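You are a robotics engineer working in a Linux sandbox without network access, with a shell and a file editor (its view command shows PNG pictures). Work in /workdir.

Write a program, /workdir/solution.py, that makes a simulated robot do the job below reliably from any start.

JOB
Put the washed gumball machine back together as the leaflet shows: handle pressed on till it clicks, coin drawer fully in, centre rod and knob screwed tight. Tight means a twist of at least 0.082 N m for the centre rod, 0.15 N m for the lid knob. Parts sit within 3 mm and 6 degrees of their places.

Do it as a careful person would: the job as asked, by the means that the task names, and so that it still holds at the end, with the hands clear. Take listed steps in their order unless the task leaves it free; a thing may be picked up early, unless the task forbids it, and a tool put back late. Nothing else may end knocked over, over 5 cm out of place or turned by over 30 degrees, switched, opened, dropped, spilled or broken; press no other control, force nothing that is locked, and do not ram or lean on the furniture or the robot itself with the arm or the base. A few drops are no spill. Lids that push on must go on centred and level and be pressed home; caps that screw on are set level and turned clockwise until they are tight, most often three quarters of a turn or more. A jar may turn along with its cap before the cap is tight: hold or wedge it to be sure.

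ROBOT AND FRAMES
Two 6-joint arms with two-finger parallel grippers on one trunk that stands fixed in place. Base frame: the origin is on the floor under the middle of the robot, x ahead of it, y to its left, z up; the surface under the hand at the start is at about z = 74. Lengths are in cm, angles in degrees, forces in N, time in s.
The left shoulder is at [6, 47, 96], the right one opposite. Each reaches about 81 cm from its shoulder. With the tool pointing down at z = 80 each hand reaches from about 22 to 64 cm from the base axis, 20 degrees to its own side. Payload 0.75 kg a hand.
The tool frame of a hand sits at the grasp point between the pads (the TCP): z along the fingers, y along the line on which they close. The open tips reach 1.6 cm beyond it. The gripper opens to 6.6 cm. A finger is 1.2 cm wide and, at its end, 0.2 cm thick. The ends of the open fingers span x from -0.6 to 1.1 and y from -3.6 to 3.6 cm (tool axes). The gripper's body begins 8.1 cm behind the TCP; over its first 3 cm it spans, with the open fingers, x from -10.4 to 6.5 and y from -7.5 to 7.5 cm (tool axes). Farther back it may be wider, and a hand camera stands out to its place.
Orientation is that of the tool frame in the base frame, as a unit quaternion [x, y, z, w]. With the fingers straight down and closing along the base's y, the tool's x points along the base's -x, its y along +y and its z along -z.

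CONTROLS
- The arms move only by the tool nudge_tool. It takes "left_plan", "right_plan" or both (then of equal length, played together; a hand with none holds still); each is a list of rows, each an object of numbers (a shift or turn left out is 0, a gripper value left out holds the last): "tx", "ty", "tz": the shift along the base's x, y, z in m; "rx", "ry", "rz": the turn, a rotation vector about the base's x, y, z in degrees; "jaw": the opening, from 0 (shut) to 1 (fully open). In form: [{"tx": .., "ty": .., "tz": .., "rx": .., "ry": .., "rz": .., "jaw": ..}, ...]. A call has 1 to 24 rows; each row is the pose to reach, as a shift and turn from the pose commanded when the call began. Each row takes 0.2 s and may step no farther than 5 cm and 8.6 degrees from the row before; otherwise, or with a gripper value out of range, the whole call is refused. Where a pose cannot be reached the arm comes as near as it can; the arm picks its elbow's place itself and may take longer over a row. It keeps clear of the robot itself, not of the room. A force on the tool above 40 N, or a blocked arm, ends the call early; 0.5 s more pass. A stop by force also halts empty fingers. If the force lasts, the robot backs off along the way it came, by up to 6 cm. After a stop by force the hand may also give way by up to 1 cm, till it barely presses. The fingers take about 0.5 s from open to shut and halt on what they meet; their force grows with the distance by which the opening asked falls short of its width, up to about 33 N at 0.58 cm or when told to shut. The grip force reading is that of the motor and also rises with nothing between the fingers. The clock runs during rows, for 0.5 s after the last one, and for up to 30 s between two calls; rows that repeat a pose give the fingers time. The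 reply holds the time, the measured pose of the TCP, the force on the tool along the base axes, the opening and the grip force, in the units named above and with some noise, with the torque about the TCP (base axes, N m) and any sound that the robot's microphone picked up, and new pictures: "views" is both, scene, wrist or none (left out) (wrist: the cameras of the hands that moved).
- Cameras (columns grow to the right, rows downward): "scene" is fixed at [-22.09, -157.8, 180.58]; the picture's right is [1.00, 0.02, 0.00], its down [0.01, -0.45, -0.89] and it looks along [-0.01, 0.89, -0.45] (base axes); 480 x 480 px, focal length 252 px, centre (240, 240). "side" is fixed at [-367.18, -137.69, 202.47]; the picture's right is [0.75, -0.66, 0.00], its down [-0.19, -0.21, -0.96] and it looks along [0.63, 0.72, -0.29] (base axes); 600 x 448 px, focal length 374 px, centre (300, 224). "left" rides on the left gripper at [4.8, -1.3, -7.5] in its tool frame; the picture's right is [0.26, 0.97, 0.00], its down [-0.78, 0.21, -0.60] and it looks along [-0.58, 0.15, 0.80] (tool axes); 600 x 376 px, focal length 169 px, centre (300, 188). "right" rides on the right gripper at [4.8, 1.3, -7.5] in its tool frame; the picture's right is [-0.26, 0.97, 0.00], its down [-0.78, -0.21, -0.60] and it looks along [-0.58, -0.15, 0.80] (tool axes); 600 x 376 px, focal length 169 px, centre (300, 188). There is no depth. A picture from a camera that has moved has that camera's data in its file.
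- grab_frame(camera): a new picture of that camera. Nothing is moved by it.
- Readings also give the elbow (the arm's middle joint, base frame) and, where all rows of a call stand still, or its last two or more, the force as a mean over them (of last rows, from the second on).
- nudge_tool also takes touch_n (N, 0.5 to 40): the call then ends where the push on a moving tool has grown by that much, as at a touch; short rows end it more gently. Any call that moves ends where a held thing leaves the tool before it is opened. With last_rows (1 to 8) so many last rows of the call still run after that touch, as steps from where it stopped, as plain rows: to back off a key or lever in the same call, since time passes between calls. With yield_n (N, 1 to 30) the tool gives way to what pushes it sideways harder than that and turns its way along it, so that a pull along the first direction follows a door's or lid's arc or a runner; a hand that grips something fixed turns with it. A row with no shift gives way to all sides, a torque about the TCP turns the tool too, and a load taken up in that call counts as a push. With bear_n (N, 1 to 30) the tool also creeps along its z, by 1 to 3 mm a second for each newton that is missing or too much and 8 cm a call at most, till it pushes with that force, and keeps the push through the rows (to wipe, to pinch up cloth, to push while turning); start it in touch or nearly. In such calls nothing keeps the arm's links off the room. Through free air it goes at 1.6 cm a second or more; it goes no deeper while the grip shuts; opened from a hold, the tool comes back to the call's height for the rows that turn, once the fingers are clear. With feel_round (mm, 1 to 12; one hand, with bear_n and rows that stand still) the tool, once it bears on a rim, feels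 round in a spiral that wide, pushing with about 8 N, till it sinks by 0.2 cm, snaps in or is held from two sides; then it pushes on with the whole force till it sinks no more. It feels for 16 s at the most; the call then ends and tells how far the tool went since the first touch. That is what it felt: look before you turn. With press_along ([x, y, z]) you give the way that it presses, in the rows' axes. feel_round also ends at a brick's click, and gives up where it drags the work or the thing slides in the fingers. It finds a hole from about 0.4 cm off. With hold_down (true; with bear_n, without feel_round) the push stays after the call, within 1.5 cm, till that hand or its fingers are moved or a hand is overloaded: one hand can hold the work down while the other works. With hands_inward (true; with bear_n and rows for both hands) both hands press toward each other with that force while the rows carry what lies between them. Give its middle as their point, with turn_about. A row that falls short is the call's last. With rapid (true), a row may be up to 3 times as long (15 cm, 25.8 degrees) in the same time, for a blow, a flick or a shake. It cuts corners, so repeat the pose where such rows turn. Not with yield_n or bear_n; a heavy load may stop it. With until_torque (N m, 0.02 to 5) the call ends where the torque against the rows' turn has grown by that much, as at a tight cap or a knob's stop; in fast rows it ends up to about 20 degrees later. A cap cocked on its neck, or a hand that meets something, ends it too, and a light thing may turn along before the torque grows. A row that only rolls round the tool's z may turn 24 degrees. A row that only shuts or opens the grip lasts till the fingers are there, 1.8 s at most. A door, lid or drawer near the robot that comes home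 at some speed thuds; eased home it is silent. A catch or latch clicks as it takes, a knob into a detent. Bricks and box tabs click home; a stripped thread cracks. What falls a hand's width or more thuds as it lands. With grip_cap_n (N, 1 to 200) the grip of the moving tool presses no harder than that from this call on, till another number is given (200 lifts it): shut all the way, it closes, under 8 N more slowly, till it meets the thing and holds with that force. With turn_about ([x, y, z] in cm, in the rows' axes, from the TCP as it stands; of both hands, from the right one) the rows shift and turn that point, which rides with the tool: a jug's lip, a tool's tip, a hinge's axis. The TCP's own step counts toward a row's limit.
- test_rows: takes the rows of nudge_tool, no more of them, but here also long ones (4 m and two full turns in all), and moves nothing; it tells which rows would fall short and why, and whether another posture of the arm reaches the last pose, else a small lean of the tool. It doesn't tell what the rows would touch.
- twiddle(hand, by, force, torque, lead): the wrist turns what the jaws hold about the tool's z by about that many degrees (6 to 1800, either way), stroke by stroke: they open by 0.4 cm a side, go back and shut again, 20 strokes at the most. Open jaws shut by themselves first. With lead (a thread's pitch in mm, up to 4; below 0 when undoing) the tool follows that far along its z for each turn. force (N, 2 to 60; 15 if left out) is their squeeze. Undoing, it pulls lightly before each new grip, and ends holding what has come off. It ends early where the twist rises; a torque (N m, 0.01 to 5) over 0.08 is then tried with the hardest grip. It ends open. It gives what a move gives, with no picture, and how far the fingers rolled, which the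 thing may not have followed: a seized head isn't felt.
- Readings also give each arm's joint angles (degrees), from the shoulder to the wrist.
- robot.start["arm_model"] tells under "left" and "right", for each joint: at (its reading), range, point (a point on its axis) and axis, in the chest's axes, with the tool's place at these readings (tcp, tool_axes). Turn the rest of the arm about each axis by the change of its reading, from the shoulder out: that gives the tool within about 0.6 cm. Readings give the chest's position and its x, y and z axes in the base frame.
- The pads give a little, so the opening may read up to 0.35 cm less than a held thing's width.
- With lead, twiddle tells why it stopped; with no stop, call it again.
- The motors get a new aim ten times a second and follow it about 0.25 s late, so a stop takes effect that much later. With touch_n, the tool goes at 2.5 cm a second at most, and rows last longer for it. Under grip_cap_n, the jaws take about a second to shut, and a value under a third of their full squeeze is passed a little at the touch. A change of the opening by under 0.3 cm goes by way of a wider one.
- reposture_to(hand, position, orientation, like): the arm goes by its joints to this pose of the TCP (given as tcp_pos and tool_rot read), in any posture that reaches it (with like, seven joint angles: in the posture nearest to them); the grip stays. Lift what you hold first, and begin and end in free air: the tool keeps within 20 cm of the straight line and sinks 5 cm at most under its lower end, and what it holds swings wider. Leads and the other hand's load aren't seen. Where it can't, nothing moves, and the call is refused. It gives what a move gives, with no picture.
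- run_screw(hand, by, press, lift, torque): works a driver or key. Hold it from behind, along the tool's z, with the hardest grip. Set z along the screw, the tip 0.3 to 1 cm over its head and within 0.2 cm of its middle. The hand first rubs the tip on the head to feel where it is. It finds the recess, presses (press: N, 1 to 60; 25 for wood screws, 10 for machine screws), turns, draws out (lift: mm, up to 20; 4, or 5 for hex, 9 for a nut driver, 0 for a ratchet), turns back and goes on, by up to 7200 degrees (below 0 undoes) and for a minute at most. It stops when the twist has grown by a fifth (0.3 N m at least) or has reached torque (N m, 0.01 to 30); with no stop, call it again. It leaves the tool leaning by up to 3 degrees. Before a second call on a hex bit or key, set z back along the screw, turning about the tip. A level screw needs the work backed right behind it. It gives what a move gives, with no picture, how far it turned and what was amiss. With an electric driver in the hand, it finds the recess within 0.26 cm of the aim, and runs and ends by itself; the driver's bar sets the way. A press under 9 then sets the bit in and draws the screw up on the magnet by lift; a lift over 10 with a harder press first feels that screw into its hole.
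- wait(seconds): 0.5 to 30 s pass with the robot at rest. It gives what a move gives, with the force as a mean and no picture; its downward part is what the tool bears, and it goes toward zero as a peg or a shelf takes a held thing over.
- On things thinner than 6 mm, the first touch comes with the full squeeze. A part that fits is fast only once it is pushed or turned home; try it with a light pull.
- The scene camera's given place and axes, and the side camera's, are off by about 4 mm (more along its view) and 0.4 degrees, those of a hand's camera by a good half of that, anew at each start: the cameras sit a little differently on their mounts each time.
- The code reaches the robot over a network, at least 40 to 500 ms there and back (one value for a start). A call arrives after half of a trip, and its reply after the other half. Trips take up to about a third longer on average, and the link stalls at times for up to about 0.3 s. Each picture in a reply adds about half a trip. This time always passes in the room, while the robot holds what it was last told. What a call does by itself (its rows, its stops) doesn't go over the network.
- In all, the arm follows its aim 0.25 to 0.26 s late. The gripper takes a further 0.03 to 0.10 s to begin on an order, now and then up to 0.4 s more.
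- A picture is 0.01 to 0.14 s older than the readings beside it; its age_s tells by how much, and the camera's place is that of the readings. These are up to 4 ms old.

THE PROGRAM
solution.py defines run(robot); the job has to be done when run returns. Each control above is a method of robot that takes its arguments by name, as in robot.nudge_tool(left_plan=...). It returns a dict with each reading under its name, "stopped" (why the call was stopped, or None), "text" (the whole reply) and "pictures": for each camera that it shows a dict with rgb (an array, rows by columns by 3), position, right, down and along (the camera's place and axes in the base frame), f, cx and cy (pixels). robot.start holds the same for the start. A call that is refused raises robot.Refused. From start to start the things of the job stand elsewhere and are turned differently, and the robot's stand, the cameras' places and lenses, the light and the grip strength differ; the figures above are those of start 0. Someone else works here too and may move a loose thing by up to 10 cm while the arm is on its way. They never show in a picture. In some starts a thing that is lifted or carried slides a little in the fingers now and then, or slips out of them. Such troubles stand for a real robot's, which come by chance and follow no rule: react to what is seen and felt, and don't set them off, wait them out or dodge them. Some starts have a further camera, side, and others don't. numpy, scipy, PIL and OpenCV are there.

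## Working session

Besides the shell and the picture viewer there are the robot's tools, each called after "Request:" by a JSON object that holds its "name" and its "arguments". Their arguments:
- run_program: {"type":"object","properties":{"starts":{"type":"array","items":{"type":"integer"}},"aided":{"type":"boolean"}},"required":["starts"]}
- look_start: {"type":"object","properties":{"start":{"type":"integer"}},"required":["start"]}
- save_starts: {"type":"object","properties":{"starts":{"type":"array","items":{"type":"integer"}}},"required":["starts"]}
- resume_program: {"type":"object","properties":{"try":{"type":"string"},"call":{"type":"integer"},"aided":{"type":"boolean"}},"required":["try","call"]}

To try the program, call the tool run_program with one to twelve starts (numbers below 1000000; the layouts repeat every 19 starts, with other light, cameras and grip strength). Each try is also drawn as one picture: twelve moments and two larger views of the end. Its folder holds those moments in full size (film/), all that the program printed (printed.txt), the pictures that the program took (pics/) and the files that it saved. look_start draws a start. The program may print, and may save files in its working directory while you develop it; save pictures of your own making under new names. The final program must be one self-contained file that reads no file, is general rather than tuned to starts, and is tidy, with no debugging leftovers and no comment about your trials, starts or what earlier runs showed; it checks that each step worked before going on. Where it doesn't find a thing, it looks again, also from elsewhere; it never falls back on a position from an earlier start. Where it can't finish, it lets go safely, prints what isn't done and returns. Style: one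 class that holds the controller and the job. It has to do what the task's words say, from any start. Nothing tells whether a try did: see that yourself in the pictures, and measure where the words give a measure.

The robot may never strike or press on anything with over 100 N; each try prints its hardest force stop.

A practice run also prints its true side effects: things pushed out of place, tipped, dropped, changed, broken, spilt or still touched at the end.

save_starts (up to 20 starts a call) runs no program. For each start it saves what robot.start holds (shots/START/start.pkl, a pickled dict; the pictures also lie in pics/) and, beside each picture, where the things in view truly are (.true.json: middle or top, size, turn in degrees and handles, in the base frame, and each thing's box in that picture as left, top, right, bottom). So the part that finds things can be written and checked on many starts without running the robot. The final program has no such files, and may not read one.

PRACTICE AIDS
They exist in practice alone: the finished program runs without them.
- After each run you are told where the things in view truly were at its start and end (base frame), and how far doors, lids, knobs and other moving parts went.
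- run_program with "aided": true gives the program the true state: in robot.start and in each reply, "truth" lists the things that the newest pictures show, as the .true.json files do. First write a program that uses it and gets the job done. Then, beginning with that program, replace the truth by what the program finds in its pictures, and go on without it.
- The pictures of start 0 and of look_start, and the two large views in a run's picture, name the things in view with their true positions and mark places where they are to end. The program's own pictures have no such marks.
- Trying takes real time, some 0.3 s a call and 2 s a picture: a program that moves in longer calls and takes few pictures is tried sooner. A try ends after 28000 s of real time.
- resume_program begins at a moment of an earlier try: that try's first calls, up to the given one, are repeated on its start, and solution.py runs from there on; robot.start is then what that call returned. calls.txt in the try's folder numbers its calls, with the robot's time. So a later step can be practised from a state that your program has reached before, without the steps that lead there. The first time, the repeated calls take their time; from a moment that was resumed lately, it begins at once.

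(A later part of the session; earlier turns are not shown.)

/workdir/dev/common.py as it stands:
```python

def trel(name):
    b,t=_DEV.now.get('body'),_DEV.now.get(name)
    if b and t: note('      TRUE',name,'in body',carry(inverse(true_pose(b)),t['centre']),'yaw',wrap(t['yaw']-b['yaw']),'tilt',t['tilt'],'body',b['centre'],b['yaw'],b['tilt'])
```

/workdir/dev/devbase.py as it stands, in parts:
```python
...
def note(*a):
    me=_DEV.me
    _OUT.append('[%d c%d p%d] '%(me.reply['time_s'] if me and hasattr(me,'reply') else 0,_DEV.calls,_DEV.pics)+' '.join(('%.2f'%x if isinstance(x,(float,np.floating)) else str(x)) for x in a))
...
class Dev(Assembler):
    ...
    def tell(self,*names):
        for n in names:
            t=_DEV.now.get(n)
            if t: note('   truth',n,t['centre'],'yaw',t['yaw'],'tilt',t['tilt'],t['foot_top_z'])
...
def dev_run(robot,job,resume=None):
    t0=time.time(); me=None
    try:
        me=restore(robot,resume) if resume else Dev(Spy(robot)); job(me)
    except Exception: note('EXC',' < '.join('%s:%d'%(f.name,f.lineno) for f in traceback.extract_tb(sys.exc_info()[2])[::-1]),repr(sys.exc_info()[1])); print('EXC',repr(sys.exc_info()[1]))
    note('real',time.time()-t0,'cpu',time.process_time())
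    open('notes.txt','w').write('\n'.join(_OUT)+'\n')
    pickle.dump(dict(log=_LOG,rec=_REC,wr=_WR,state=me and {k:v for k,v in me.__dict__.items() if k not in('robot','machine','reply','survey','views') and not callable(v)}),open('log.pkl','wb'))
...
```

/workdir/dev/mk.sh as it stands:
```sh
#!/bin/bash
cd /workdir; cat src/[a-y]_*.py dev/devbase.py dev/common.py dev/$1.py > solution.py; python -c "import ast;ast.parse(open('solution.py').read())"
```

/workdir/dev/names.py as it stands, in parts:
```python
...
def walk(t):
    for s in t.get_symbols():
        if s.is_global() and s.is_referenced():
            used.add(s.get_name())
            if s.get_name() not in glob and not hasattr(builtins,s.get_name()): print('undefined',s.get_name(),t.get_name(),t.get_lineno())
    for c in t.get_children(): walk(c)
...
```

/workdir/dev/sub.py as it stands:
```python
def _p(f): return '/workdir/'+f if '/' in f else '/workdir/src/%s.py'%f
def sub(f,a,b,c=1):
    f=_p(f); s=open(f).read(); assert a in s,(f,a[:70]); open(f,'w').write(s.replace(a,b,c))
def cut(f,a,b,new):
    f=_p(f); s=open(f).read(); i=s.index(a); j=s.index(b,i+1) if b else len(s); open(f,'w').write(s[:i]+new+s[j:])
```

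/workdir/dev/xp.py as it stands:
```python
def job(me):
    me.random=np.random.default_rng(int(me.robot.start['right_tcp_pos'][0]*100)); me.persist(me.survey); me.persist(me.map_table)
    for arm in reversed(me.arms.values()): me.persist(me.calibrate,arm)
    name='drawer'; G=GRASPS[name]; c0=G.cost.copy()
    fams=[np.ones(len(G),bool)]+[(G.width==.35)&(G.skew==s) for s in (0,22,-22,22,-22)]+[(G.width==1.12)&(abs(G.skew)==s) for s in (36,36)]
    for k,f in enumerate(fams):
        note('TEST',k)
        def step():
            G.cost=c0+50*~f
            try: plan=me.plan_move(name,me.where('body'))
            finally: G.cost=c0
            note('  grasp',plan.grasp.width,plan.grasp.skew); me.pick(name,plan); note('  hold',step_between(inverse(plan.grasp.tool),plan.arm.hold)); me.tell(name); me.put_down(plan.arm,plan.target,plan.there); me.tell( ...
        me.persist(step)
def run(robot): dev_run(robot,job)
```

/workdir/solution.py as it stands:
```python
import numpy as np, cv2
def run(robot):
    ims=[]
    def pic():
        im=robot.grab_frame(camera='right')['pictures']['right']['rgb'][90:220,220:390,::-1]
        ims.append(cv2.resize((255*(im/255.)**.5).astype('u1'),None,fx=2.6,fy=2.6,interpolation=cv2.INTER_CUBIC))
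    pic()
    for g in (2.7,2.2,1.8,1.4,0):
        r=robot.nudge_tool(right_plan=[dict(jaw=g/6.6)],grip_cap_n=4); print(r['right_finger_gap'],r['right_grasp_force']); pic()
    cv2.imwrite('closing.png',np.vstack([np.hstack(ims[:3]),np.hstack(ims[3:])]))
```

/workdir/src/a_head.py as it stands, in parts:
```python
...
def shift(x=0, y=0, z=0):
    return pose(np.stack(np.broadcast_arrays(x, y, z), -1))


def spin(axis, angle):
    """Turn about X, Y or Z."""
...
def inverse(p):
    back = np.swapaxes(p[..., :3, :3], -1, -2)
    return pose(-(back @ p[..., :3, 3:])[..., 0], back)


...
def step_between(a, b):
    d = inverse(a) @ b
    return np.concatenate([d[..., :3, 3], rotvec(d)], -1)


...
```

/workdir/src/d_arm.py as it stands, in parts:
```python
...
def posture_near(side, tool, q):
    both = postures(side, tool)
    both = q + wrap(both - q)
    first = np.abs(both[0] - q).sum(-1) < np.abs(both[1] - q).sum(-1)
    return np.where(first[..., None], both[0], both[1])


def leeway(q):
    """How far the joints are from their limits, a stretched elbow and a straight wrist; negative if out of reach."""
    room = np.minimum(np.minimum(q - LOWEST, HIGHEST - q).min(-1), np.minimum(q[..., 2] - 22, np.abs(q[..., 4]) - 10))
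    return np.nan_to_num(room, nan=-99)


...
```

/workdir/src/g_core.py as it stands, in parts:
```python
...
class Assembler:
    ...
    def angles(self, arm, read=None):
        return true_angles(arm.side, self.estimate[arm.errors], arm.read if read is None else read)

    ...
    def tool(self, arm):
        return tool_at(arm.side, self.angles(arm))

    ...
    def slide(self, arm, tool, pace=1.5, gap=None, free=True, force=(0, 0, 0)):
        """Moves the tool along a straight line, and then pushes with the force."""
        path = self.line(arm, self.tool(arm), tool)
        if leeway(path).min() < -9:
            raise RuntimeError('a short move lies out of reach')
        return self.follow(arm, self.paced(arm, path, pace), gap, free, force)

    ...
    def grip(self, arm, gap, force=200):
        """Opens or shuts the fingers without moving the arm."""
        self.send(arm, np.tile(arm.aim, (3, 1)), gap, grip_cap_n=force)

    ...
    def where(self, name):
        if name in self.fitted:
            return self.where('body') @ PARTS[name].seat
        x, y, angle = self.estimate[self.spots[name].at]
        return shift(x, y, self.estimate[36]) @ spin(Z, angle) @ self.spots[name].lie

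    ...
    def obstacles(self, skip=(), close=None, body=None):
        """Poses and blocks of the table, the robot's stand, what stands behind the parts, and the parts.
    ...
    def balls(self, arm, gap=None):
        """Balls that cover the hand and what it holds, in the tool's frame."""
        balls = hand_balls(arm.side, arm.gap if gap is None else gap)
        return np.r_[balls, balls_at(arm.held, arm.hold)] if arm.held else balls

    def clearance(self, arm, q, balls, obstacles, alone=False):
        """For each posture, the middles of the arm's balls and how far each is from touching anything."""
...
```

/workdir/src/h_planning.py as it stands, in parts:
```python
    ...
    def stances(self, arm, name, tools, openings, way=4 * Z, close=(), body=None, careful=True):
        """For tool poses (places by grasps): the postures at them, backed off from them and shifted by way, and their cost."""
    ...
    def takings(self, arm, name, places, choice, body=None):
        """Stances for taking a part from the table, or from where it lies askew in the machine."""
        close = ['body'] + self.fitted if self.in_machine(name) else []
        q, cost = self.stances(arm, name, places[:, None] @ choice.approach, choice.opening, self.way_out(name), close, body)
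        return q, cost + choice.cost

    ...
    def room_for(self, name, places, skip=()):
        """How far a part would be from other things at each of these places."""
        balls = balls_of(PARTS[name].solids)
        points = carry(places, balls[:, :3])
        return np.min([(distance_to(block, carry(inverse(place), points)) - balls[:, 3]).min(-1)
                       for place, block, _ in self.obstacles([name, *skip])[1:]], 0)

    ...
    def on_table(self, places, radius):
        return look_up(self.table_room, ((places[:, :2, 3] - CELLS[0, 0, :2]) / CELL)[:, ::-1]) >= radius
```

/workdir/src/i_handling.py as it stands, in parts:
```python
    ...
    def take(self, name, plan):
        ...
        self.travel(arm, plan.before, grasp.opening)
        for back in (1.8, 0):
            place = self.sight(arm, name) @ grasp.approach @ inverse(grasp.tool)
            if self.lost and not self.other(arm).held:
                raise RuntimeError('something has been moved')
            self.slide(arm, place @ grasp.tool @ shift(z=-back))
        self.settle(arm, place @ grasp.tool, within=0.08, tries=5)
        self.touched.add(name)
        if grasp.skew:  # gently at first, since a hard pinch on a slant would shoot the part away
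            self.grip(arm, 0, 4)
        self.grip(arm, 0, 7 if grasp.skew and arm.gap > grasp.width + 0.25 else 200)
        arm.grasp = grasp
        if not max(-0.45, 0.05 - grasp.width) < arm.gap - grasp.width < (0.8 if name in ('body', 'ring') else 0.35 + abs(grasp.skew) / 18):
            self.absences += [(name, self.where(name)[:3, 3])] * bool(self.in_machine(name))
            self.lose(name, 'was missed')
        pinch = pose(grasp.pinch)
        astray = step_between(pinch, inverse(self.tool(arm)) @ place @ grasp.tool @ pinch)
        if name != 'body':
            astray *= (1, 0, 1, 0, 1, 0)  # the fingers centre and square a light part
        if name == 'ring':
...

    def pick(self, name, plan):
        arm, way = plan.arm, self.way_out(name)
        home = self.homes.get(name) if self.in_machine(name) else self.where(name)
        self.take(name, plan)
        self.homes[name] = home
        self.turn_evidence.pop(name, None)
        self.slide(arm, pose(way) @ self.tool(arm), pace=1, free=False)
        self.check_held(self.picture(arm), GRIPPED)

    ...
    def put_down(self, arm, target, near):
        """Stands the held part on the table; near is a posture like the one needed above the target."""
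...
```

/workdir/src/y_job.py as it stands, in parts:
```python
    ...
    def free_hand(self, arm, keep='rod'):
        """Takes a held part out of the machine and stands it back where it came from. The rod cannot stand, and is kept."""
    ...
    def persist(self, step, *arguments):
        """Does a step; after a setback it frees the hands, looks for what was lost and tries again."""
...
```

View /workdir/runs/046_start106/closing.png

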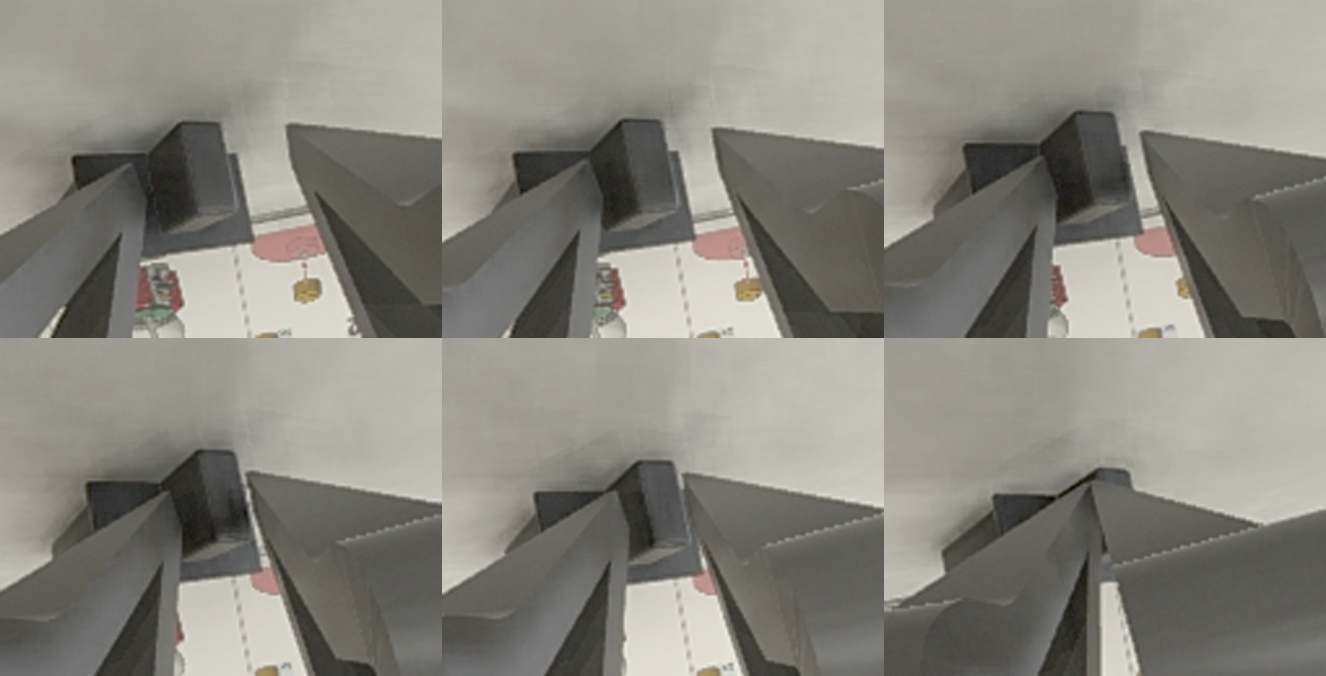

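```bash
cd /workdir; export OMP_NUM_THREADS=1; sed -n 1,14p src/g_core.py; grep -n "def shift" -A4 src/a_head.py; python - <<'E'
exec(open('/workdir/dev/sub.py').read())
sub('i_handling',"""        if grasp.skew:  # gently at first, since a hard pinch on a slant would shoot the part away
            self.grip(arm, 0, 4)
""","""        if grasp.skew:  # gently at first, since a hard pinch on a slant would shoot the part away
            self.square_up(arm, name, grasp)
            self.grip(arm, 0, 4)
""")
sub('i_handling',"""    def pick(self, name, plan):""","""    def square_up(self, arm, name, grasp):
        \"\"\"Pushes the near end of a long part aside with an open finger, which turns the part square to the hand.\"\"\"
        aside = (inverse(grasp.approach) - inverse(grasp.tool))[1, 3]
        if abs(aside) > 0.9:
            tools = self.tool(arm) @ shift(y=np.linspace(0, aside, 8))
            q = posture_near(arm.side, tools, self.angles(arm))
            room = self.clearance(arm, q[leeway(q) > -5], self.balls(arm), self.obstacles([name], ())[1:])[1].min(1)
            self.slide(arm, tools[np.cumprod(room[1:] > 0.3).sum()], pace=0.4)

    def pick(self, name, plan):""")
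E
sed -i "s/    name='drawer'; G=GRASPS/    me.persist(me.bring_body,['drawer']); name='drawer'; G=GRASPS/; s/for s in (0,22,-22,22,-22)\]+\[(G.width==1.12)&(abs(G.skew)==s) for s in (36,36)\]/for s in (22,-22)]+[(G.width==1.12)\&(abs(G.skew)==s) for s in (36,36,22)]+[(G.width==3.96)\&(abs(G.skew)==35)]*2/; s/            G.cost=c0+50/            me.make_room(name); G.cost=c0+50/" dev/xp.py; dev/mk.sh xp
```

```text
# ---------------------------------------------------------------- the controller and the job

ARM_DOUBT = np.r_[1.5, 1.5, 1.5, 3, 3, 3, 0, 0.05, 0.3, 0.5, 0.5, 0, 0.04, 0.04, 0.06, 0.2, 0.2, 0.2] + 1e-4
READING_NOISE = spread(0.04, 0.15)
# Doubts of a held part's pose: as just gripped, at rest, after sliding and after swivelling in the pinch.
GRIPPED, STILL = spread(0.08, 0.04, 0.08, 0.8, 1.5, 0.8), spread(0.06, 0.01, 0.06, 0.1, 1.2, 0.1)
SLID, SWUNG = spread(0.3, 0.02, 0.3, 0.4, 2.5, 0.4), spread(0.08, 0.02, 0.08, 0.3, 3.5, 0.3)
WOBBLE = {name: spread(0.1, 2.5) * (4 if name in ('rod', 'globe') else 1) for name in PARTS}  # doubt of how a tumbled part lies
CLEARING = {**dict.fromkeys(PARTS, 2.5), 'globe': 4.5, 'rod': 20, 'rest': 20}  # the cost of a part's being in the way
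SIDE_PARTS = ('drawer', 'chute', 'plate', 'handle')
STAGES = (['drawer'], ['chute', 'plate', 'handle'], ['wheel', 'baffle', 'rod', 'ring', 'globe', 'lid', 'knob'])
SWEEP = 9  # how far the machine reaches from its axis
57:def shift(x=0, y=0, z=0):
58-    return pose(np.stack(np.broadcast_arrays(x, y, z), -1))
59-
60-
61-def spin(axis, angle):
```

Request:
{"name": "run_program", "arguments": {"starts": [106,87], "aided": true}}

```text
start 106: the program ran to its end; ended at 600 s after 276 calls; force stops 0; side effects: none; picture: runs/047_start106/film.png
truly, at the start (base frame, cm): gumball machine body middle [43.6, -10.3, 78.5], turned -146.0 degrees; coin drawer middle [64.4, -5.8, 75.3], turned 158.0 degrees; gumball chute middle [31.4, 8.8, 75.7], turned 72.0 degrees; coin plate middle [36.2, -30.2, 74.8], turned -11.0 degrees; dispensing wheel middle [48.2, 22.3, 75.0], turned 91.0 degrees; baffle plate middle [51.6, -32.0, 74.7], turned -150.0 degrees; globe ring middle [67.8, 43.6, 74.8], turned 154.0 degrees; gumball globe middle [63.6, 10.2, 79.0], turned 24.0 degrees; globe lid middle [37.2, 39.4, 75.1], turned 166.0 degrees; turning handle middle [37.8, 3.9, 75.2], turned -99.0 degrees; centre rod middle [58.0, -19.2, 81.9], turned -85.0 degrees; lid knob middle [70.0, -23.9, 74.9], turned -84.0 degrees; rod rest middle [58.0, -19.2, 75.5], turned -85.0 degrees
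truly, at the end (base frame, cm): gumball machine body middle [33.8, -7.1, 78.5], turned 66.0 degrees; coin drawer middle [48.0, -2.8, 75.3], turned -81.0 degrees; gumball chute middle [31.4, 8.8, 75.7], turned 72.0 degrees; coin plate middle [36.2, -30.2, 74.8], turned -11.0 degrees; dispensing wheel middle [48.2, 22.3, 75.0], turned 91.0 degrees; baffle plate middle [51.6, -32.0, 74.7], turned -150.0 degrees; globe ring middle [67.8, 43.6, 74.8], turned 154.0 degrees; gumball globe middle [63.6, 10.2, 79.0], turned 24.0 degrees; globe lid middle [37.2, 39.4, 75.1], turned 166.0 degrees; turning handle middle [37.8, 3.9, 75.2], turned -99.0 degrees; centre rod middle [58.0, -19.2, 81.9], turned -85.0 degrees; rod rest middle [58.0, -19.2, 75.5], turned -85.0 degrees; leaflet middle [87.0, -3.1, 87.3], turned -80.0 degrees

start 87: the program ran to its end; ended at 550 s after 260 calls; force stops 0; side effects: none; picture: runs/047_start87/film.png
truly, at the start (base frame, cm): gumball machine body middle [43.6, -10.3, 78.5], turned -146.0 degrees; coin drawer middle [64.4, -5.8, 75.3], turned 158.0 degrees; gumball chute middle [31.4, 8.8, 75.7], turned 72.0 degrees; coin plate middle [36.2, -30.2, 74.8], turned -11.0 degrees; dispensing wheel middle [48.2, 22.3, 75.0], turned 91.0 degrees; baffle plate middle [51.6, -32.0, 74.7], turned -150.0 degrees; globe ring middle [67.8, 43.6, 74.8], turned 154.0 degrees; gumball globe middle [63.6, 10.2, 79.0], turned 24.0 degrees; globe lid middle [37.2, 39.4, 75.1], turned 166.0 degrees; turning handle middle [37.8, 3.9, 75.2], turned -99.0 degrees; centre rod middle [58.0, -19.2, 81.9], turned -85.0 degrees; lid knob middle [70.0, -23.9, 74.9], turned -84.0 degrees; rod rest middle [58.0, -19.2, 75.5],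 turned -85.0 degrees
truly, at the end (base frame, cm): gumball machine body middle [33.4, -7.2, 78.5], turned 67.0 degrees; coin drawer middle [47.3, 5.3, 75.3], turned -89.0 degrees; gumball chute middle [31.4, 8.8, 75.7], turned 72.0 degrees; coin plate middle [36.2, -30.2, 74.8], turned -11.0 degrees; dispensing wheel middle [48.2, 22.3, 75.0], turned 91.0 degrees; baffle plate middle [51.6, -32.0, 74.7], turned -150.0 degrees; globe ring middle [67.8, 43.6, 74.8], turned 154.0 degrees; gumball globe middle [63.6, 10.2, 79.0], turned 24.0 degrees; globe lid middle [37.2, 39.4, 75.1], turned 166.0 degrees; turning handle middle [37.8, 3.9, 75.2], turned -99.0 degrees; centre rod middle [58.0, -19.2, 81.9], turned -85.0 degrees; rod rest middle [58.0, -19.2, 75.5], turned -85.0 degrees; leaflet middle [87.0, -3.1, 87.3], turned -80.0 degrees
```

```bash
cd /workdir; for s in 106 87; do grep -E "TEST|grasp|take|gap|hold|truth dr|TROUB|EXC" runs/047_start$s/notes.txt | cut -c1-120 | sed 's/^\[[0-9]* c[0-9]* p[0-9]*\] *//' | tr '\n' '|' | sed 's/|TEST/\nTEST/g; s/truth drawer//g'; echo; done
```

```text
take body right lean 0.00 cost 0.85|gap 0.68 of 0.70|take body right lean 0.00 cost 0.10|gap 0.69 of 0.70
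TEST 0|grasp 1.12 36.00|take drawer right lean -50.00 cost 29.59|gap 1.08 of 1.12|hold [-0.41 -0.03  0.18 -1.78 -1.08 -0.49]| [65.9, -5.6, 78.1] yaw -168.00 tilt 0 [76.8, 79.5]| [50.7, -4.2, 75.3] yaw -108.00 tilt 0 [74.0, 76.7]
TEST 1|grasp 1.12 0.00|take drawer right lean 30.00 cost 66.12|gap 1.08 of 1.12|hold [-0.06  0.03  0.04  0.69  0.51 -0.05]| [50.8, -4.1, 78.6] yaw -108.00 tilt 1 [77.2, 80.0]| [51.0, -5.7, 75.3] yaw -106.00 tilt 0 [74.0, 76.7]
TEST 2|grasp 1.12 0.00|take drawer right lean 25.00 cost 66.58|gap 1.09 of 1.12|hold [-0.07 -0.01  0.1  -0.07  0.32  0.23]| [51.2, -5.7, 78.4] yaw -106.00 tilt 0 [77.1, 79.8]| [48.6, -7.6, 75.3] yaw -105.00 tilt 0 [74.0, 76.7]
TEST 3|grasp 1.12 0.00|take drawer right lean 25.00 cost 66.43|gap 1.12 of 1.12|hold [ 0.03 -0.02 -0.01  0.13 -0.26  0.39]| [48.8, -7.4, 78.6] yaw -105.00 tilt 0 [77.2, 80.0]| [49.5, -9.5, 75.3] yaw -108.00 tilt 0 [74.0, 76.7]
TEST 4|grasp 1.12 0.00|take drawer right lean 25.00 cost 66.56|gap 1.11 of 1.12|hold [-0.04 -0.03  0.02  0.09 -0.23  0.58]| [49.8, -9.4, 79.0] yaw -108.00 tilt 1 [77.6, 80.4]| [47.2, -7.2, 75.3] yaw -87.00 tilt 0 [74.0, 76.7]
TEST 5|grasp 1.12 -22.00|take drawer right lean -50.00 cost 26.01|gap 1.13 of 1.12|hold [-0.14 -0.01 -0.3  -0.18 -0.15 -0.25]| [47.7, -6.7, 78.4] yaw -109.00 tilt 0 [77.1, 79.8]| [49.0, -5.9, 75.3] yaw -99.00 tilt 0 [74.0, 76.7]
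TEST 6|grasp 3.96 35.00|take drawer left lean -50.00 cost 30.82|gap 4.28 of 3.96|hold [  0.45  -0.64  -0.13  -0.3    0.15 -11.71]| [49.0, -7.2, 78.3] yaw -76.00 tilt 0 [76.9, 79.6]| [31.5, 18.8, 75.3] yaw -131.00 tilt 0 [74.0, 76.7]
TEST 7|grasp 3.96 -35.00|take drawer left lean -50.00 cost 27.85|gap 4.33 of 3.96|hold [ 0.38  0.71  0.05 -0.07 -0.45 13.96]| [30.8, 17.7, 78.2] yaw -151.00 tilt 1 [76.8, 79.5]| [48.0, -2.8, 75.3] yaw -81.00 tilt 0 [74.0, 76.7]|
take body right lean 0.00 cost 0.85|gap 0.66 of 0.70|take body right lean 0.00 cost 0.10|gap 0.69 of 0.70
TEST 0|grasp 1.12 36.00|take drawer right lean -50.00 cost 30.28|gap 1.08 of 1.12|hold [-0.32  0.03  0.51 -0.72 -0.97 -0.3 ]| [65.6, -5.7, 78.3] yaw -166.00 tilt 0 [76.9, 79.6]| [46.4, -15.4, 75.3] yaw -92.00 tilt 0 [74.0, 76.7]
TEST 1|grasp 1.12 0.00|take drawer right lean 25.00 cost 66.01|gap 1.09 of 1.12|hold [-0.14  0.07  0.16  0.32  0.22 -0.92]| [46.2, -15.4, 78.3] yaw -93.00 tilt 0 [76.9, 79.7]| [49.5, -5.9, 75.3] yaw -106.00 tilt 0 [74.0, 76.7]
TEST 2|grasp 1.12 0.00|take drawer right lean 25.00 cost 65.98|gap 1.09 of 1.12|hold [ 0.03 -0.01  0.03  0.16  0.24  0.39]| [49.5, -5.9, 78.4] yaw -107.00 tilt 0 [77.1, 79.8]| [49.1, -4.7, 75.3] yaw -94.00 tilt 0 [74.0, 76.7]
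TEST 3|grasp 1.12 0.00|take drawer right lean 25.00 cost 65.98|gap 1.12 of 1.12|hold [-0.04  0.01  0.    0.33  0.29  0.06]| [49.1, -4.7, 78.3] yaw -95.00 tilt 0 [76.9, 79.6]| [51.3, -5.0, 75.3] yaw -116.00 tilt 0 [74.0, 76.7]
TEST 4|grasp 1.12 0.00|take drawer right lean 25.00 cost 66.61|gap 1.10 of 1.12|hold [-0.07  0.01  0.13  0.18  0.15 -0.01]| [51.0, -5.1, 78.4] yaw -117.00 tilt 0 [77.0, 79.8]| [47.9, -2.8, 75.3] yaw -99.00 tilt 0 [74.0, 76.7]
TEST 5|grasp 1.12 22.00|take drawer right lean -50.00 cost 26.31|gap 1.12 of 1.12|hold [-0.1   0.01  0.04  0.31  0.71 -0.15]| [47.6, -2.4, 78.2] yaw -76.00 tilt 0 [76.9, 79.6]| [49.4, -8.7, 75.3] yaw -96.00 tilt 0 [74.0, 76.7]
TEST 6|grasp 3.96 35.00|take drawer left lean -50.00 cost 32.03|gap 4.44 of 3.96|hold [  0.31  -0.82   0.25   0.33  -0.19 -17.71]| [50.3, -8.8, 78.1] yaw -78.00 tilt 0 [76.7, 79.5]| [45.5, 1.8, 75.3] yaw -83.00 tilt 0 [74.0, 76.7]
TEST 7|grasp 3.96 -35.00|take drawer left lean -50.00 cost 29.84|gap 4.54 of 3.96|hold [ 0.28  1.08  0.21 -0.27  0.18 20.16]| [45.3, 0.8, 78.4] yaw -97.00 tilt 0 [77.0, 79.7]| [47.3, 5.3, 75.3] yaw -89.00 tilt 0 [74.0, 76.7]|
```

```bash
cd /workdir; cat > dev/xp.py <<'E'
def job(me):
    me.persist(me.survey); me.persist(me.map_table)
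    for arm in reversed(me.arms.values()): me.persist(me.calibrate,arm)
    name='drawer'; G=GRASPS[name]; c0=G.cost.copy(); arm=me.arms['right']
    def grab(f):
        q,c=(v[0] for v in me.takings(arm,name,me.where(name)[None],G)); k=(c+50*~f).argmin()
        plan=SimpleNamespace(arm=arm,grasp=G[k],before=q[k,1],cost=c[k])
        note('  grasp',plan.grasp.width,plan.grasp.skew); me.pick(name,plan); note('  hold',step_between(inverse(plan.grasp.tool),plan.arm.hold)); me.tell(name)
    grab((G.width==3.96)&(G.lean==10))
    for s in (0,22,-22,22,-22):
        note('TEST',s); f=(G.width==.35)&(G.skew==s)
        x,y,a=me.random.uniform((40,-60,0),(66,10,360),(3000,3)).T; P=shift(x,y,me.estimate[36])@spin(Z,a); P=P[(me.room_for(name,P)>2)&me.on_table(P,5)]
        q,c=(v[:,0] for v in me.stances(arm,name,P[:,None]@inverse(arm.hold),np.array([arm.gap+1.8])))
        c=c+me.takings(arm,name,P,G[f])[1].min(1); k=c.argmin(); note('  grasp next',c[k])
        me.put_down(arm,P[k],q[k,2]); me.tell(name); me.persist(grab,f)
    me.free_hand(arm)
def run(robot): dev_run(robot,job)
E
dev/mk.sh xp
```

```text
(no output)
```

Request:
{"name": "run_program", "arguments": {"starts": [0,9], "aided": true}}

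```text
start 0: the program ran to its end; ended at 344 s after 167 calls; force stops 0; side effects: none; picture: runs/048_start0/film.png
truly, at the start (base frame, cm): gumball machine body middle [43.9, -4.8, 78.5], turned -8.0 degrees; coin drawer middle [36.2, -29.2, 75.3], turned -167.0 degrees; gumball chute middle [62.3, 0.1, 75.7], turned 102.0 degrees; coin plate middle [45.8, -16.7, 74.8], turned -74.0 degrees; dispensing wheel middle [36.5, 14.1, 75.0], turned -152.0 degrees; baffle plate middle [61.0, -30.3, 74.7], turned 98.0 degrees; globe ring middle [58.9, 29.9, 74.8], turned 136.0 degrees; gumball globe middle [55.9, 14.1, 79.0], turned 1.0 degrees; globe lid middle [37.7, 40.3, 75.1], turned 162.0 degrees; turning handle middle [62.7, -18.0, 75.2], turned 129.0 degrees; centre rod middle [47.3, -26.9, 81.9], turned -68.0 degrees; rod rest middle [47.3, -26.9, 75.5], turned -68.0 degrees
truly, at the end (base frame, cm): gumball machine body middle [43.9, -4.8, 78.5], turned -8.0 degrees; coin drawer middle [41.2, -39.5, 75.3], turned 26.0 degrees; gumball chute middle [62.3, 0.1, 75.7], turned 102.0 degrees; coin plate middle [45.8, -16.7, 74.8], turned -74.0 degrees; dispensing wheel middle [36.5, 14.1, 75.0], turned -152.0 degrees; baffle plate middle [61.0, -30.3, 74.7], turned 98.0 degrees; globe ring middle [58.9, 29.9, 74.8], turned 136.0 degrees; gumball globe middle [55.9, 14.1, 79.0], turned 1.0 degrees; globe lid middle [37.7, 40.3, 75.1], turned 162.0 degrees; turning handle middle [62.7, -18.0, 75.2], turned 129.0 degrees; centre rod middle [47.3, -26.9, 81.9], turned -68.0 degrees; lid knob middle [53.7, -7.2, 74.9], turned 40.0 degrees; rod rest middle [47.3, -26.9, 75.5], turned -68.0 degrees; purple tube lolly middle [65.0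, -73.1, 78.4], turned -102.0 degrees; purple tube lolly middle [71.0, -73.1, 78.4], turned -84.0 degrees; grape lolly tray middle [68.0, -76.0, 75.1], turned -90.0 degrees

start 9: the program ran to its end; ended at 336 s after 168 calls; force stops 0; side effects: none; picture: runs/048_start9/film.png
truly, at the start (base frame, cm): gumball machine body middle [51.8, -14.8, 78.5], turned 20.0 degrees; coin drawer middle [30.9, -14.7, 75.3], turned 174.0 degrees; gumball chute middle [36.0, 2.1, 75.7], turned -116.0 degrees; coin plate middle [39.4, -49.0, 74.8], turned -129.0 degrees; dispensing wheel middle [29.0, 13.2, 75.0], turned -31.0 degrees; baffle plate middle [27.5, -39.3, 74.7], turned 106.0 degrees; globe ring middle [57.0, 18.4, 74.8], turned -18.0 degrees; gumball globe middle [58.8, 0.9, 79.0], turned 92.0 degrees; globe lid middle [36.7, 27.5, 75.1], turned -97.0 degrees; turning handle middle [27.3, -0.1, 75.2], turned 73.0 degrees; centre rod middle [37.9, -22.3, 81.9], turned -85.0 degrees; lid knob middle [51.4, -34.1, 74.9], turned 64.0 degrees; rod rest middle [37.9, -22.3, 75.5], turned -85.0 degrees
truly, at the end (base frame, cm): gumball machine body middle [51.8, -14.8, 78.5], turned 20.0 degrees; coin drawer middle [41.4, -36.5, 75.3], turned 34.0 degrees; coin plate middle [39.4, -49.0, 74.8], turned -129.0 degrees; dispensing wheel middle [29.0, 13.2, 75.0], turned -31.0 degrees; baffle plate middle [27.5, -39.3, 74.7], turned 106.0 degrees; globe ring middle [57.0, 18.4, 74.8], turned -18.0 degrees; gumball globe middle [58.8, 0.9, 79.0], turned 92.0 degrees; globe lid middle [36.7, 27.5, 75.1], turned -97.0 degrees; centre rod middle [37.9, -22.3, 81.9], turned -85.0 degrees; lid knob middle [51.4, -34.1, 74.9], turned 64.0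 degrees; rod rest middle [37.9, -22.3, 75.5], turned -85.0 degrees; gumball refill box middle [82.0, -46.0, 79.0], turned -98.0 degrees; folded teal t-shirt middle [32.1, 54.0, 77.1], turned -89.0 degrees; folded teal t-shirt middle [32.0, 53.2, 75.0], turned -91.0 degrees; leaflet middle [80.3, -12.0, 87.3], turned -89.0 degrees; purple tube lolly middle [55.0, -83.1, 78.4], turned -102.0 degrees
```

```bash
cd /workdir; for s in 0 9; do grep -E "TEST|grasp|take|gap|hold|truth dr|TROUB|EXC" runs/048_start$s/notes.txt | cut -c1-120 | sed 's/^\[[0-9]* c[0-9]* p[0-9]*\] *//' | tr '\n' '|' | sed 's/|TEST/\nTEST/g; s/truth drawer//g'; echo; done; for s in 17 106; do grep -B3 "stopped" runs/044_start$s/notes.txt | grep -v "fit \|torque" | grep -B3 "limit"| cut -c1-150; done; grep -B12 -A3 "TROUBLE" runs/044_start7/notes.txt | grep -v "fit machine"| cut -c1-170
```

```text
grasp 3.96 0.00|take drawer right lean 10.00 cost 1.09|gap 3.86 of 3.96|hold [ 0.05 -0.01  0.05  0.32  0.09  0.51]| [36.1, -29.1, 78.4] yaw -167.00 tilt 0 [77.0, 79.8]
TEST 0|grasp next 6.13| [40.3, -38.9, 75.3] yaw 22.00 tilt 0 [74.0, 76.7]|grasp 0.35 0.00|take drawer right lean -50.00 cost 6.05|gap 0.49 of 0.35|hold [ 0.23 -0.02 -0.02  0.47 -1.87 -0.71]| [40.6, -38.8, 78.3] yaw 21.00 tilt 2 [76.8, 79.8]
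TEST 22|grasp next 10.13| [40.3, -36.6, 75.3] yaw 13.00 tilt 0 [74.0, 76.7]|grasp 0.35 22.00|take drawer right lean -50.00 cost 9.75|gap 0.47 of 0.35|hold [ 0.26  0.1  -0.06  1.19 -2.43 -1.48]| [40.0, -37.4, 78.1] yaw 34.00 tilt 2 [76.6, 79.7]
TEST -22|grasp next 10.15| [40.4, -39.0, 75.3] yaw 35.00 tilt 0 [74.0, 76.7]|grasp 0.35 -22.00|take drawer right lean -50.00 cost 9.74|gap 0.46 of 0.35|hold [ 0.24  0.06 -0.04 -1.16 -2.24 -1.29]| [40.7, -38.1, 78.2] yaw 12.00 tilt 2 [76.7, 79.7]
TEST 22|grasp next 10.14| [40.3, -37.7, 75.3] yaw 6.00 tilt 0 [74.0, 76.7]|grasp 0.35 22.00|take drawer right lean -50.00 cost 9.72|gap 0.22 of 0.35|hold [-0.01  1.4   0.09  1.72  0.27 -0.12]| [39.3, -37.4, 78.3] yaw 29.00 tilt 1 [76.9, 79.7]
TEST -22|grasp next 10.18| [41.1, -39.4, 75.3] yaw 27.00 tilt 0 [74.0, 76.7]|grasp 0.35 -22.00|take drawer right lean -50.00 cost 9.78|gap 0.48 of 0.35|hold [ 0.25  0.2  -0.09 -1.22 -2.17 -0.48]| [41.6, -38.3, 78.2] yaw 5.00 tilt 2 [76.7, 79.7]|
grasp 3.96 0.00|take drawer right lean 10.00 cost 0.64|gap 3.90 of 3.96|hold [ 0.06 -0.    0.04 -0.31 -1.39 -0.07]| [31.0, -14.6, 78.3] yaw 173.00 tilt 0 [76.9, 79.7]
TEST 0|grasp next 6.15| [42.5, -33.7, 75.3] yaw -156.00 tilt 0 [74.0, 76.7]|grasp 0.35 0.00|take drawer right lean -50.00 cost 6.06|gap 0.49 of 0.35|hold [ 0.18 -0.05 -0.02 -0.08 -1.52  0.63]| [42.5, -33.6, 78.4] yaw -156.00 tilt 2 [76.9, 79.8]
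TEST 22|grasp next 10.26| [42.9, -40.7, 75.3] yaw -3.00 tilt 0 [74.0, 76.7]|grasp 0.35 22.00|take drawer right lean -50.00 cost 9.77|gap 0.50 of 0.35|hold [ 0.23  0.05 -0.12  0.94 -2.58 -1.24]| [42.7, -41.4, 78.2] yaw 18.00 tilt 3 [76.7, 79.8]
TEST -22|grasp next 10.34| [42.4, -33.9, 75.3] yaw 20.00 tilt 0 [74.0, 76.7]|grasp 0.35 -22.00|take drawer right lean -50.00 cost 9.87|gap 0.55 of 0.35|hold [ 0.19  0.08  0.01 -1.17 -1.45 -1.  ]| [42.8, -33.1, 78.1] yaw -2.00 tilt 1 [76.7, 79.6]
TEST 22|grasp next 10.25| [41.2, -37.7, 75.3] yaw 16.00 tilt 0 [74.0, 76.7]|grasp 0.35 22.00|take drawer right lean -50.00 cost 9.80|gap 0.59 of 0.35|hold [ 0.18  0.08 -0.05  0.61 -1.84 -1.29]| [41.1, -38.6, 78.0] yaw 39.00 tilt 1 [76.5, 79.4]
TEST -22|grasp next 10.22| [41.2, -36.6, 75.3] yaw 34.00 tilt 0 [74.0, 76.7]|grasp 0.35 -22.00|take drawer right lean -50.00 cost 9.77|gap 0.49 of 0.35|hold [ 0.21  0.09 -0.01 -0.95 -1.8  -0.79]| [41.4, -35.7, 78.3] yaw 12.00 tilt 2 [76.8, 79.8]|
[276 c103 p34]   <nudge_tool> stopped in row 4 (right hand): the force on the tool passed its limit at 40 N ; the commanded pose is now the measured o
[281 c107 p34]   <nudge_tool> stopped in row 3 (right hand): the force on the tool passed its limit at 40 N ; the commanded pose is now the measured o
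[511 c187 p60] INSTALL drawer
[511 c187 p60] MOVE drawer inf [0. 0.] up [0. 0. 1.]
[511 c187 p60] TROUBLE the coin drawer is out of reach move < move < fetch < fetch < bring_in
[528 c190 p60]   <nudge_tool> stopped in row 4 (right hand): the force on the tool passed its limit at 40 N ; the commanded pose is now the measured o
[775 c353 p98]    fit wheel pic 97 score 0.44 weight 132.68 share 0.76 off [-0.06  0.03 -0.33  0.38  9.77 -0.06] sd [0.1 0.1 0.1 1.5 1.5 1.5]
[775 c353 p98]    fit wheel pic 97 score 0.43 weight 133.47 share 0.76 off [-0.05 -0.01 -0.35 -8.21  6.53  0.1 ] sd [0.1 0.1 0.1 1.5 1.5 1.5]
[775 c353 p98]    fit wheel pic 97 score 0.36 weight 138.70 share 0.82 off [-0.   -0.11 -0.37 -2.48  0.61 -0.7 ] sd [0.1 0.1 0.1 1.5 1.5 1.5]
[775 c353 p98]    fit wheel pic 97 score 0.41 weight 134.66 share 0.80 off [ 0.06 -0.05 -0.49 -6.95 -6.97  0.61] sd [0.1 0.1 0.1 1.5 1.5 1.5]
[775 c353 p98]   inspected wheel [-0.04  0.03  0.05  0.05  0.1   0.08]
[775 c353 p98]       TRUE wheel in body [0.09 0.   7.2 ] yaw 0.00 tilt 0 body [32.9, -3.5, 78.5] -92.00 0
[775 c353 p98] DONE wheel
[775 c353 p98] INSTALL baffle
[775 c353 p98]   take baffle right lean 20.00 cost 1.92
[793 c358 p99]    fit baffle pic 98 score 0.74 weight 157.88 share 0.77 off [-0.06 -0.02  0.06 -0.05 -0.1   0.04] sd [0.1 0.1 0.1 0.2 0.2 0.3]
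[796 c360 p100]    fit baffle pic 99 score 0.67 weight 153.72 share 0.75 off [-0.03  0.01  0.04  0.02 -0.07  0.02] sd [0.1 0.1 0.1 0.2 0.2 0.3]
[808 c367 p100]   gaps [3.07, 3.89]
[808 c367 p100] TROUBLE the baffle plate was missed lose < lose < take < take < pick
[813 c370 p100] FIND baffle
[817 c372 p101]      examine [ 69.5 -39.5] worth 0.76 ev 66.14 lie [0] 27.84
[817 c372 p101]   identify baffle True lie [0] [ 69.23 -39.58] 27.84 views [100] cpu 0.61
```

```bash
cd /workdir; export OMP_NUM_THREADS=1; cat src/*.py > solution.py; rm -rf src_049; cp -r src src_049; cat > dev/tidy.py <<'E'
import ast,re,collections
s=open('/workdir/solution.py').read(); t=ast.parse(s)
words=collections.Counter(re.findall(r'[A-Za-z_][A-Za-z_0-9]*',s))
defs=[n.name for n in ast.walk(t) if isinstance(n,(ast.FunctionDef,ast.ClassDef))]+[x.id for n in t.body if isinstance(n,ast.Assign) for g in n.targets for x in ast.walk(g) if isinstance(x,ast.Name)]
print('unused',[d for d in defs if words[d]<2])
print('classes',[n.name for n in ast.walk(t) if isinstance(n,ast.ClassDef)])
for f in ast.walk(t):
    if isinstance(f,ast.FunctionDef):
        st={x.id for x in ast.walk(f) if isinstance(x,ast.Name) and isinstance(x.ctx,ast.Store)}|{a.arg for a in f.args.args}; ld={x.id for x in ast.walk(f) if isinstance(x,ast.Name) and isinstance(x.ctx,ast.Load)}
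        if st-ld-{'_','self'}: print('unused local',f.name,st-ld-{'_','self'})
print([l for l in s.split('\n') if re.search(r'\bopen\(|pickle|truth|print\(|^import|^from',l)]); print(len(s.split('\n')),max(map(len,s.split('\n'))))
E
python dev/tidy.py; python -c "import solution"; md5sum solution.py; rm -rf runs/04[4-8]_*/pics
```

```text
unused ['__init__']
classes ['Assembler']
['from contextlib import contextmanager', 'from itertools import product', 'from types import SimpleNamespace', 'import cv2', 'import numpy as np', 'from scipy.sparse.csgraph import dijkstra', 'from scipy.spatial import cKDTree', 'from scipy.spatial.transform import Rotation', "        print('Setback: %s.' % trouble)", "            print('Not done:', ', '.join(PARTS[name].title for names in STAGES for name in names if name not in self.fitted))"]
2548 152
9b9e372e6e31f3f8e0057855a8a0e1ed  solution.py
```

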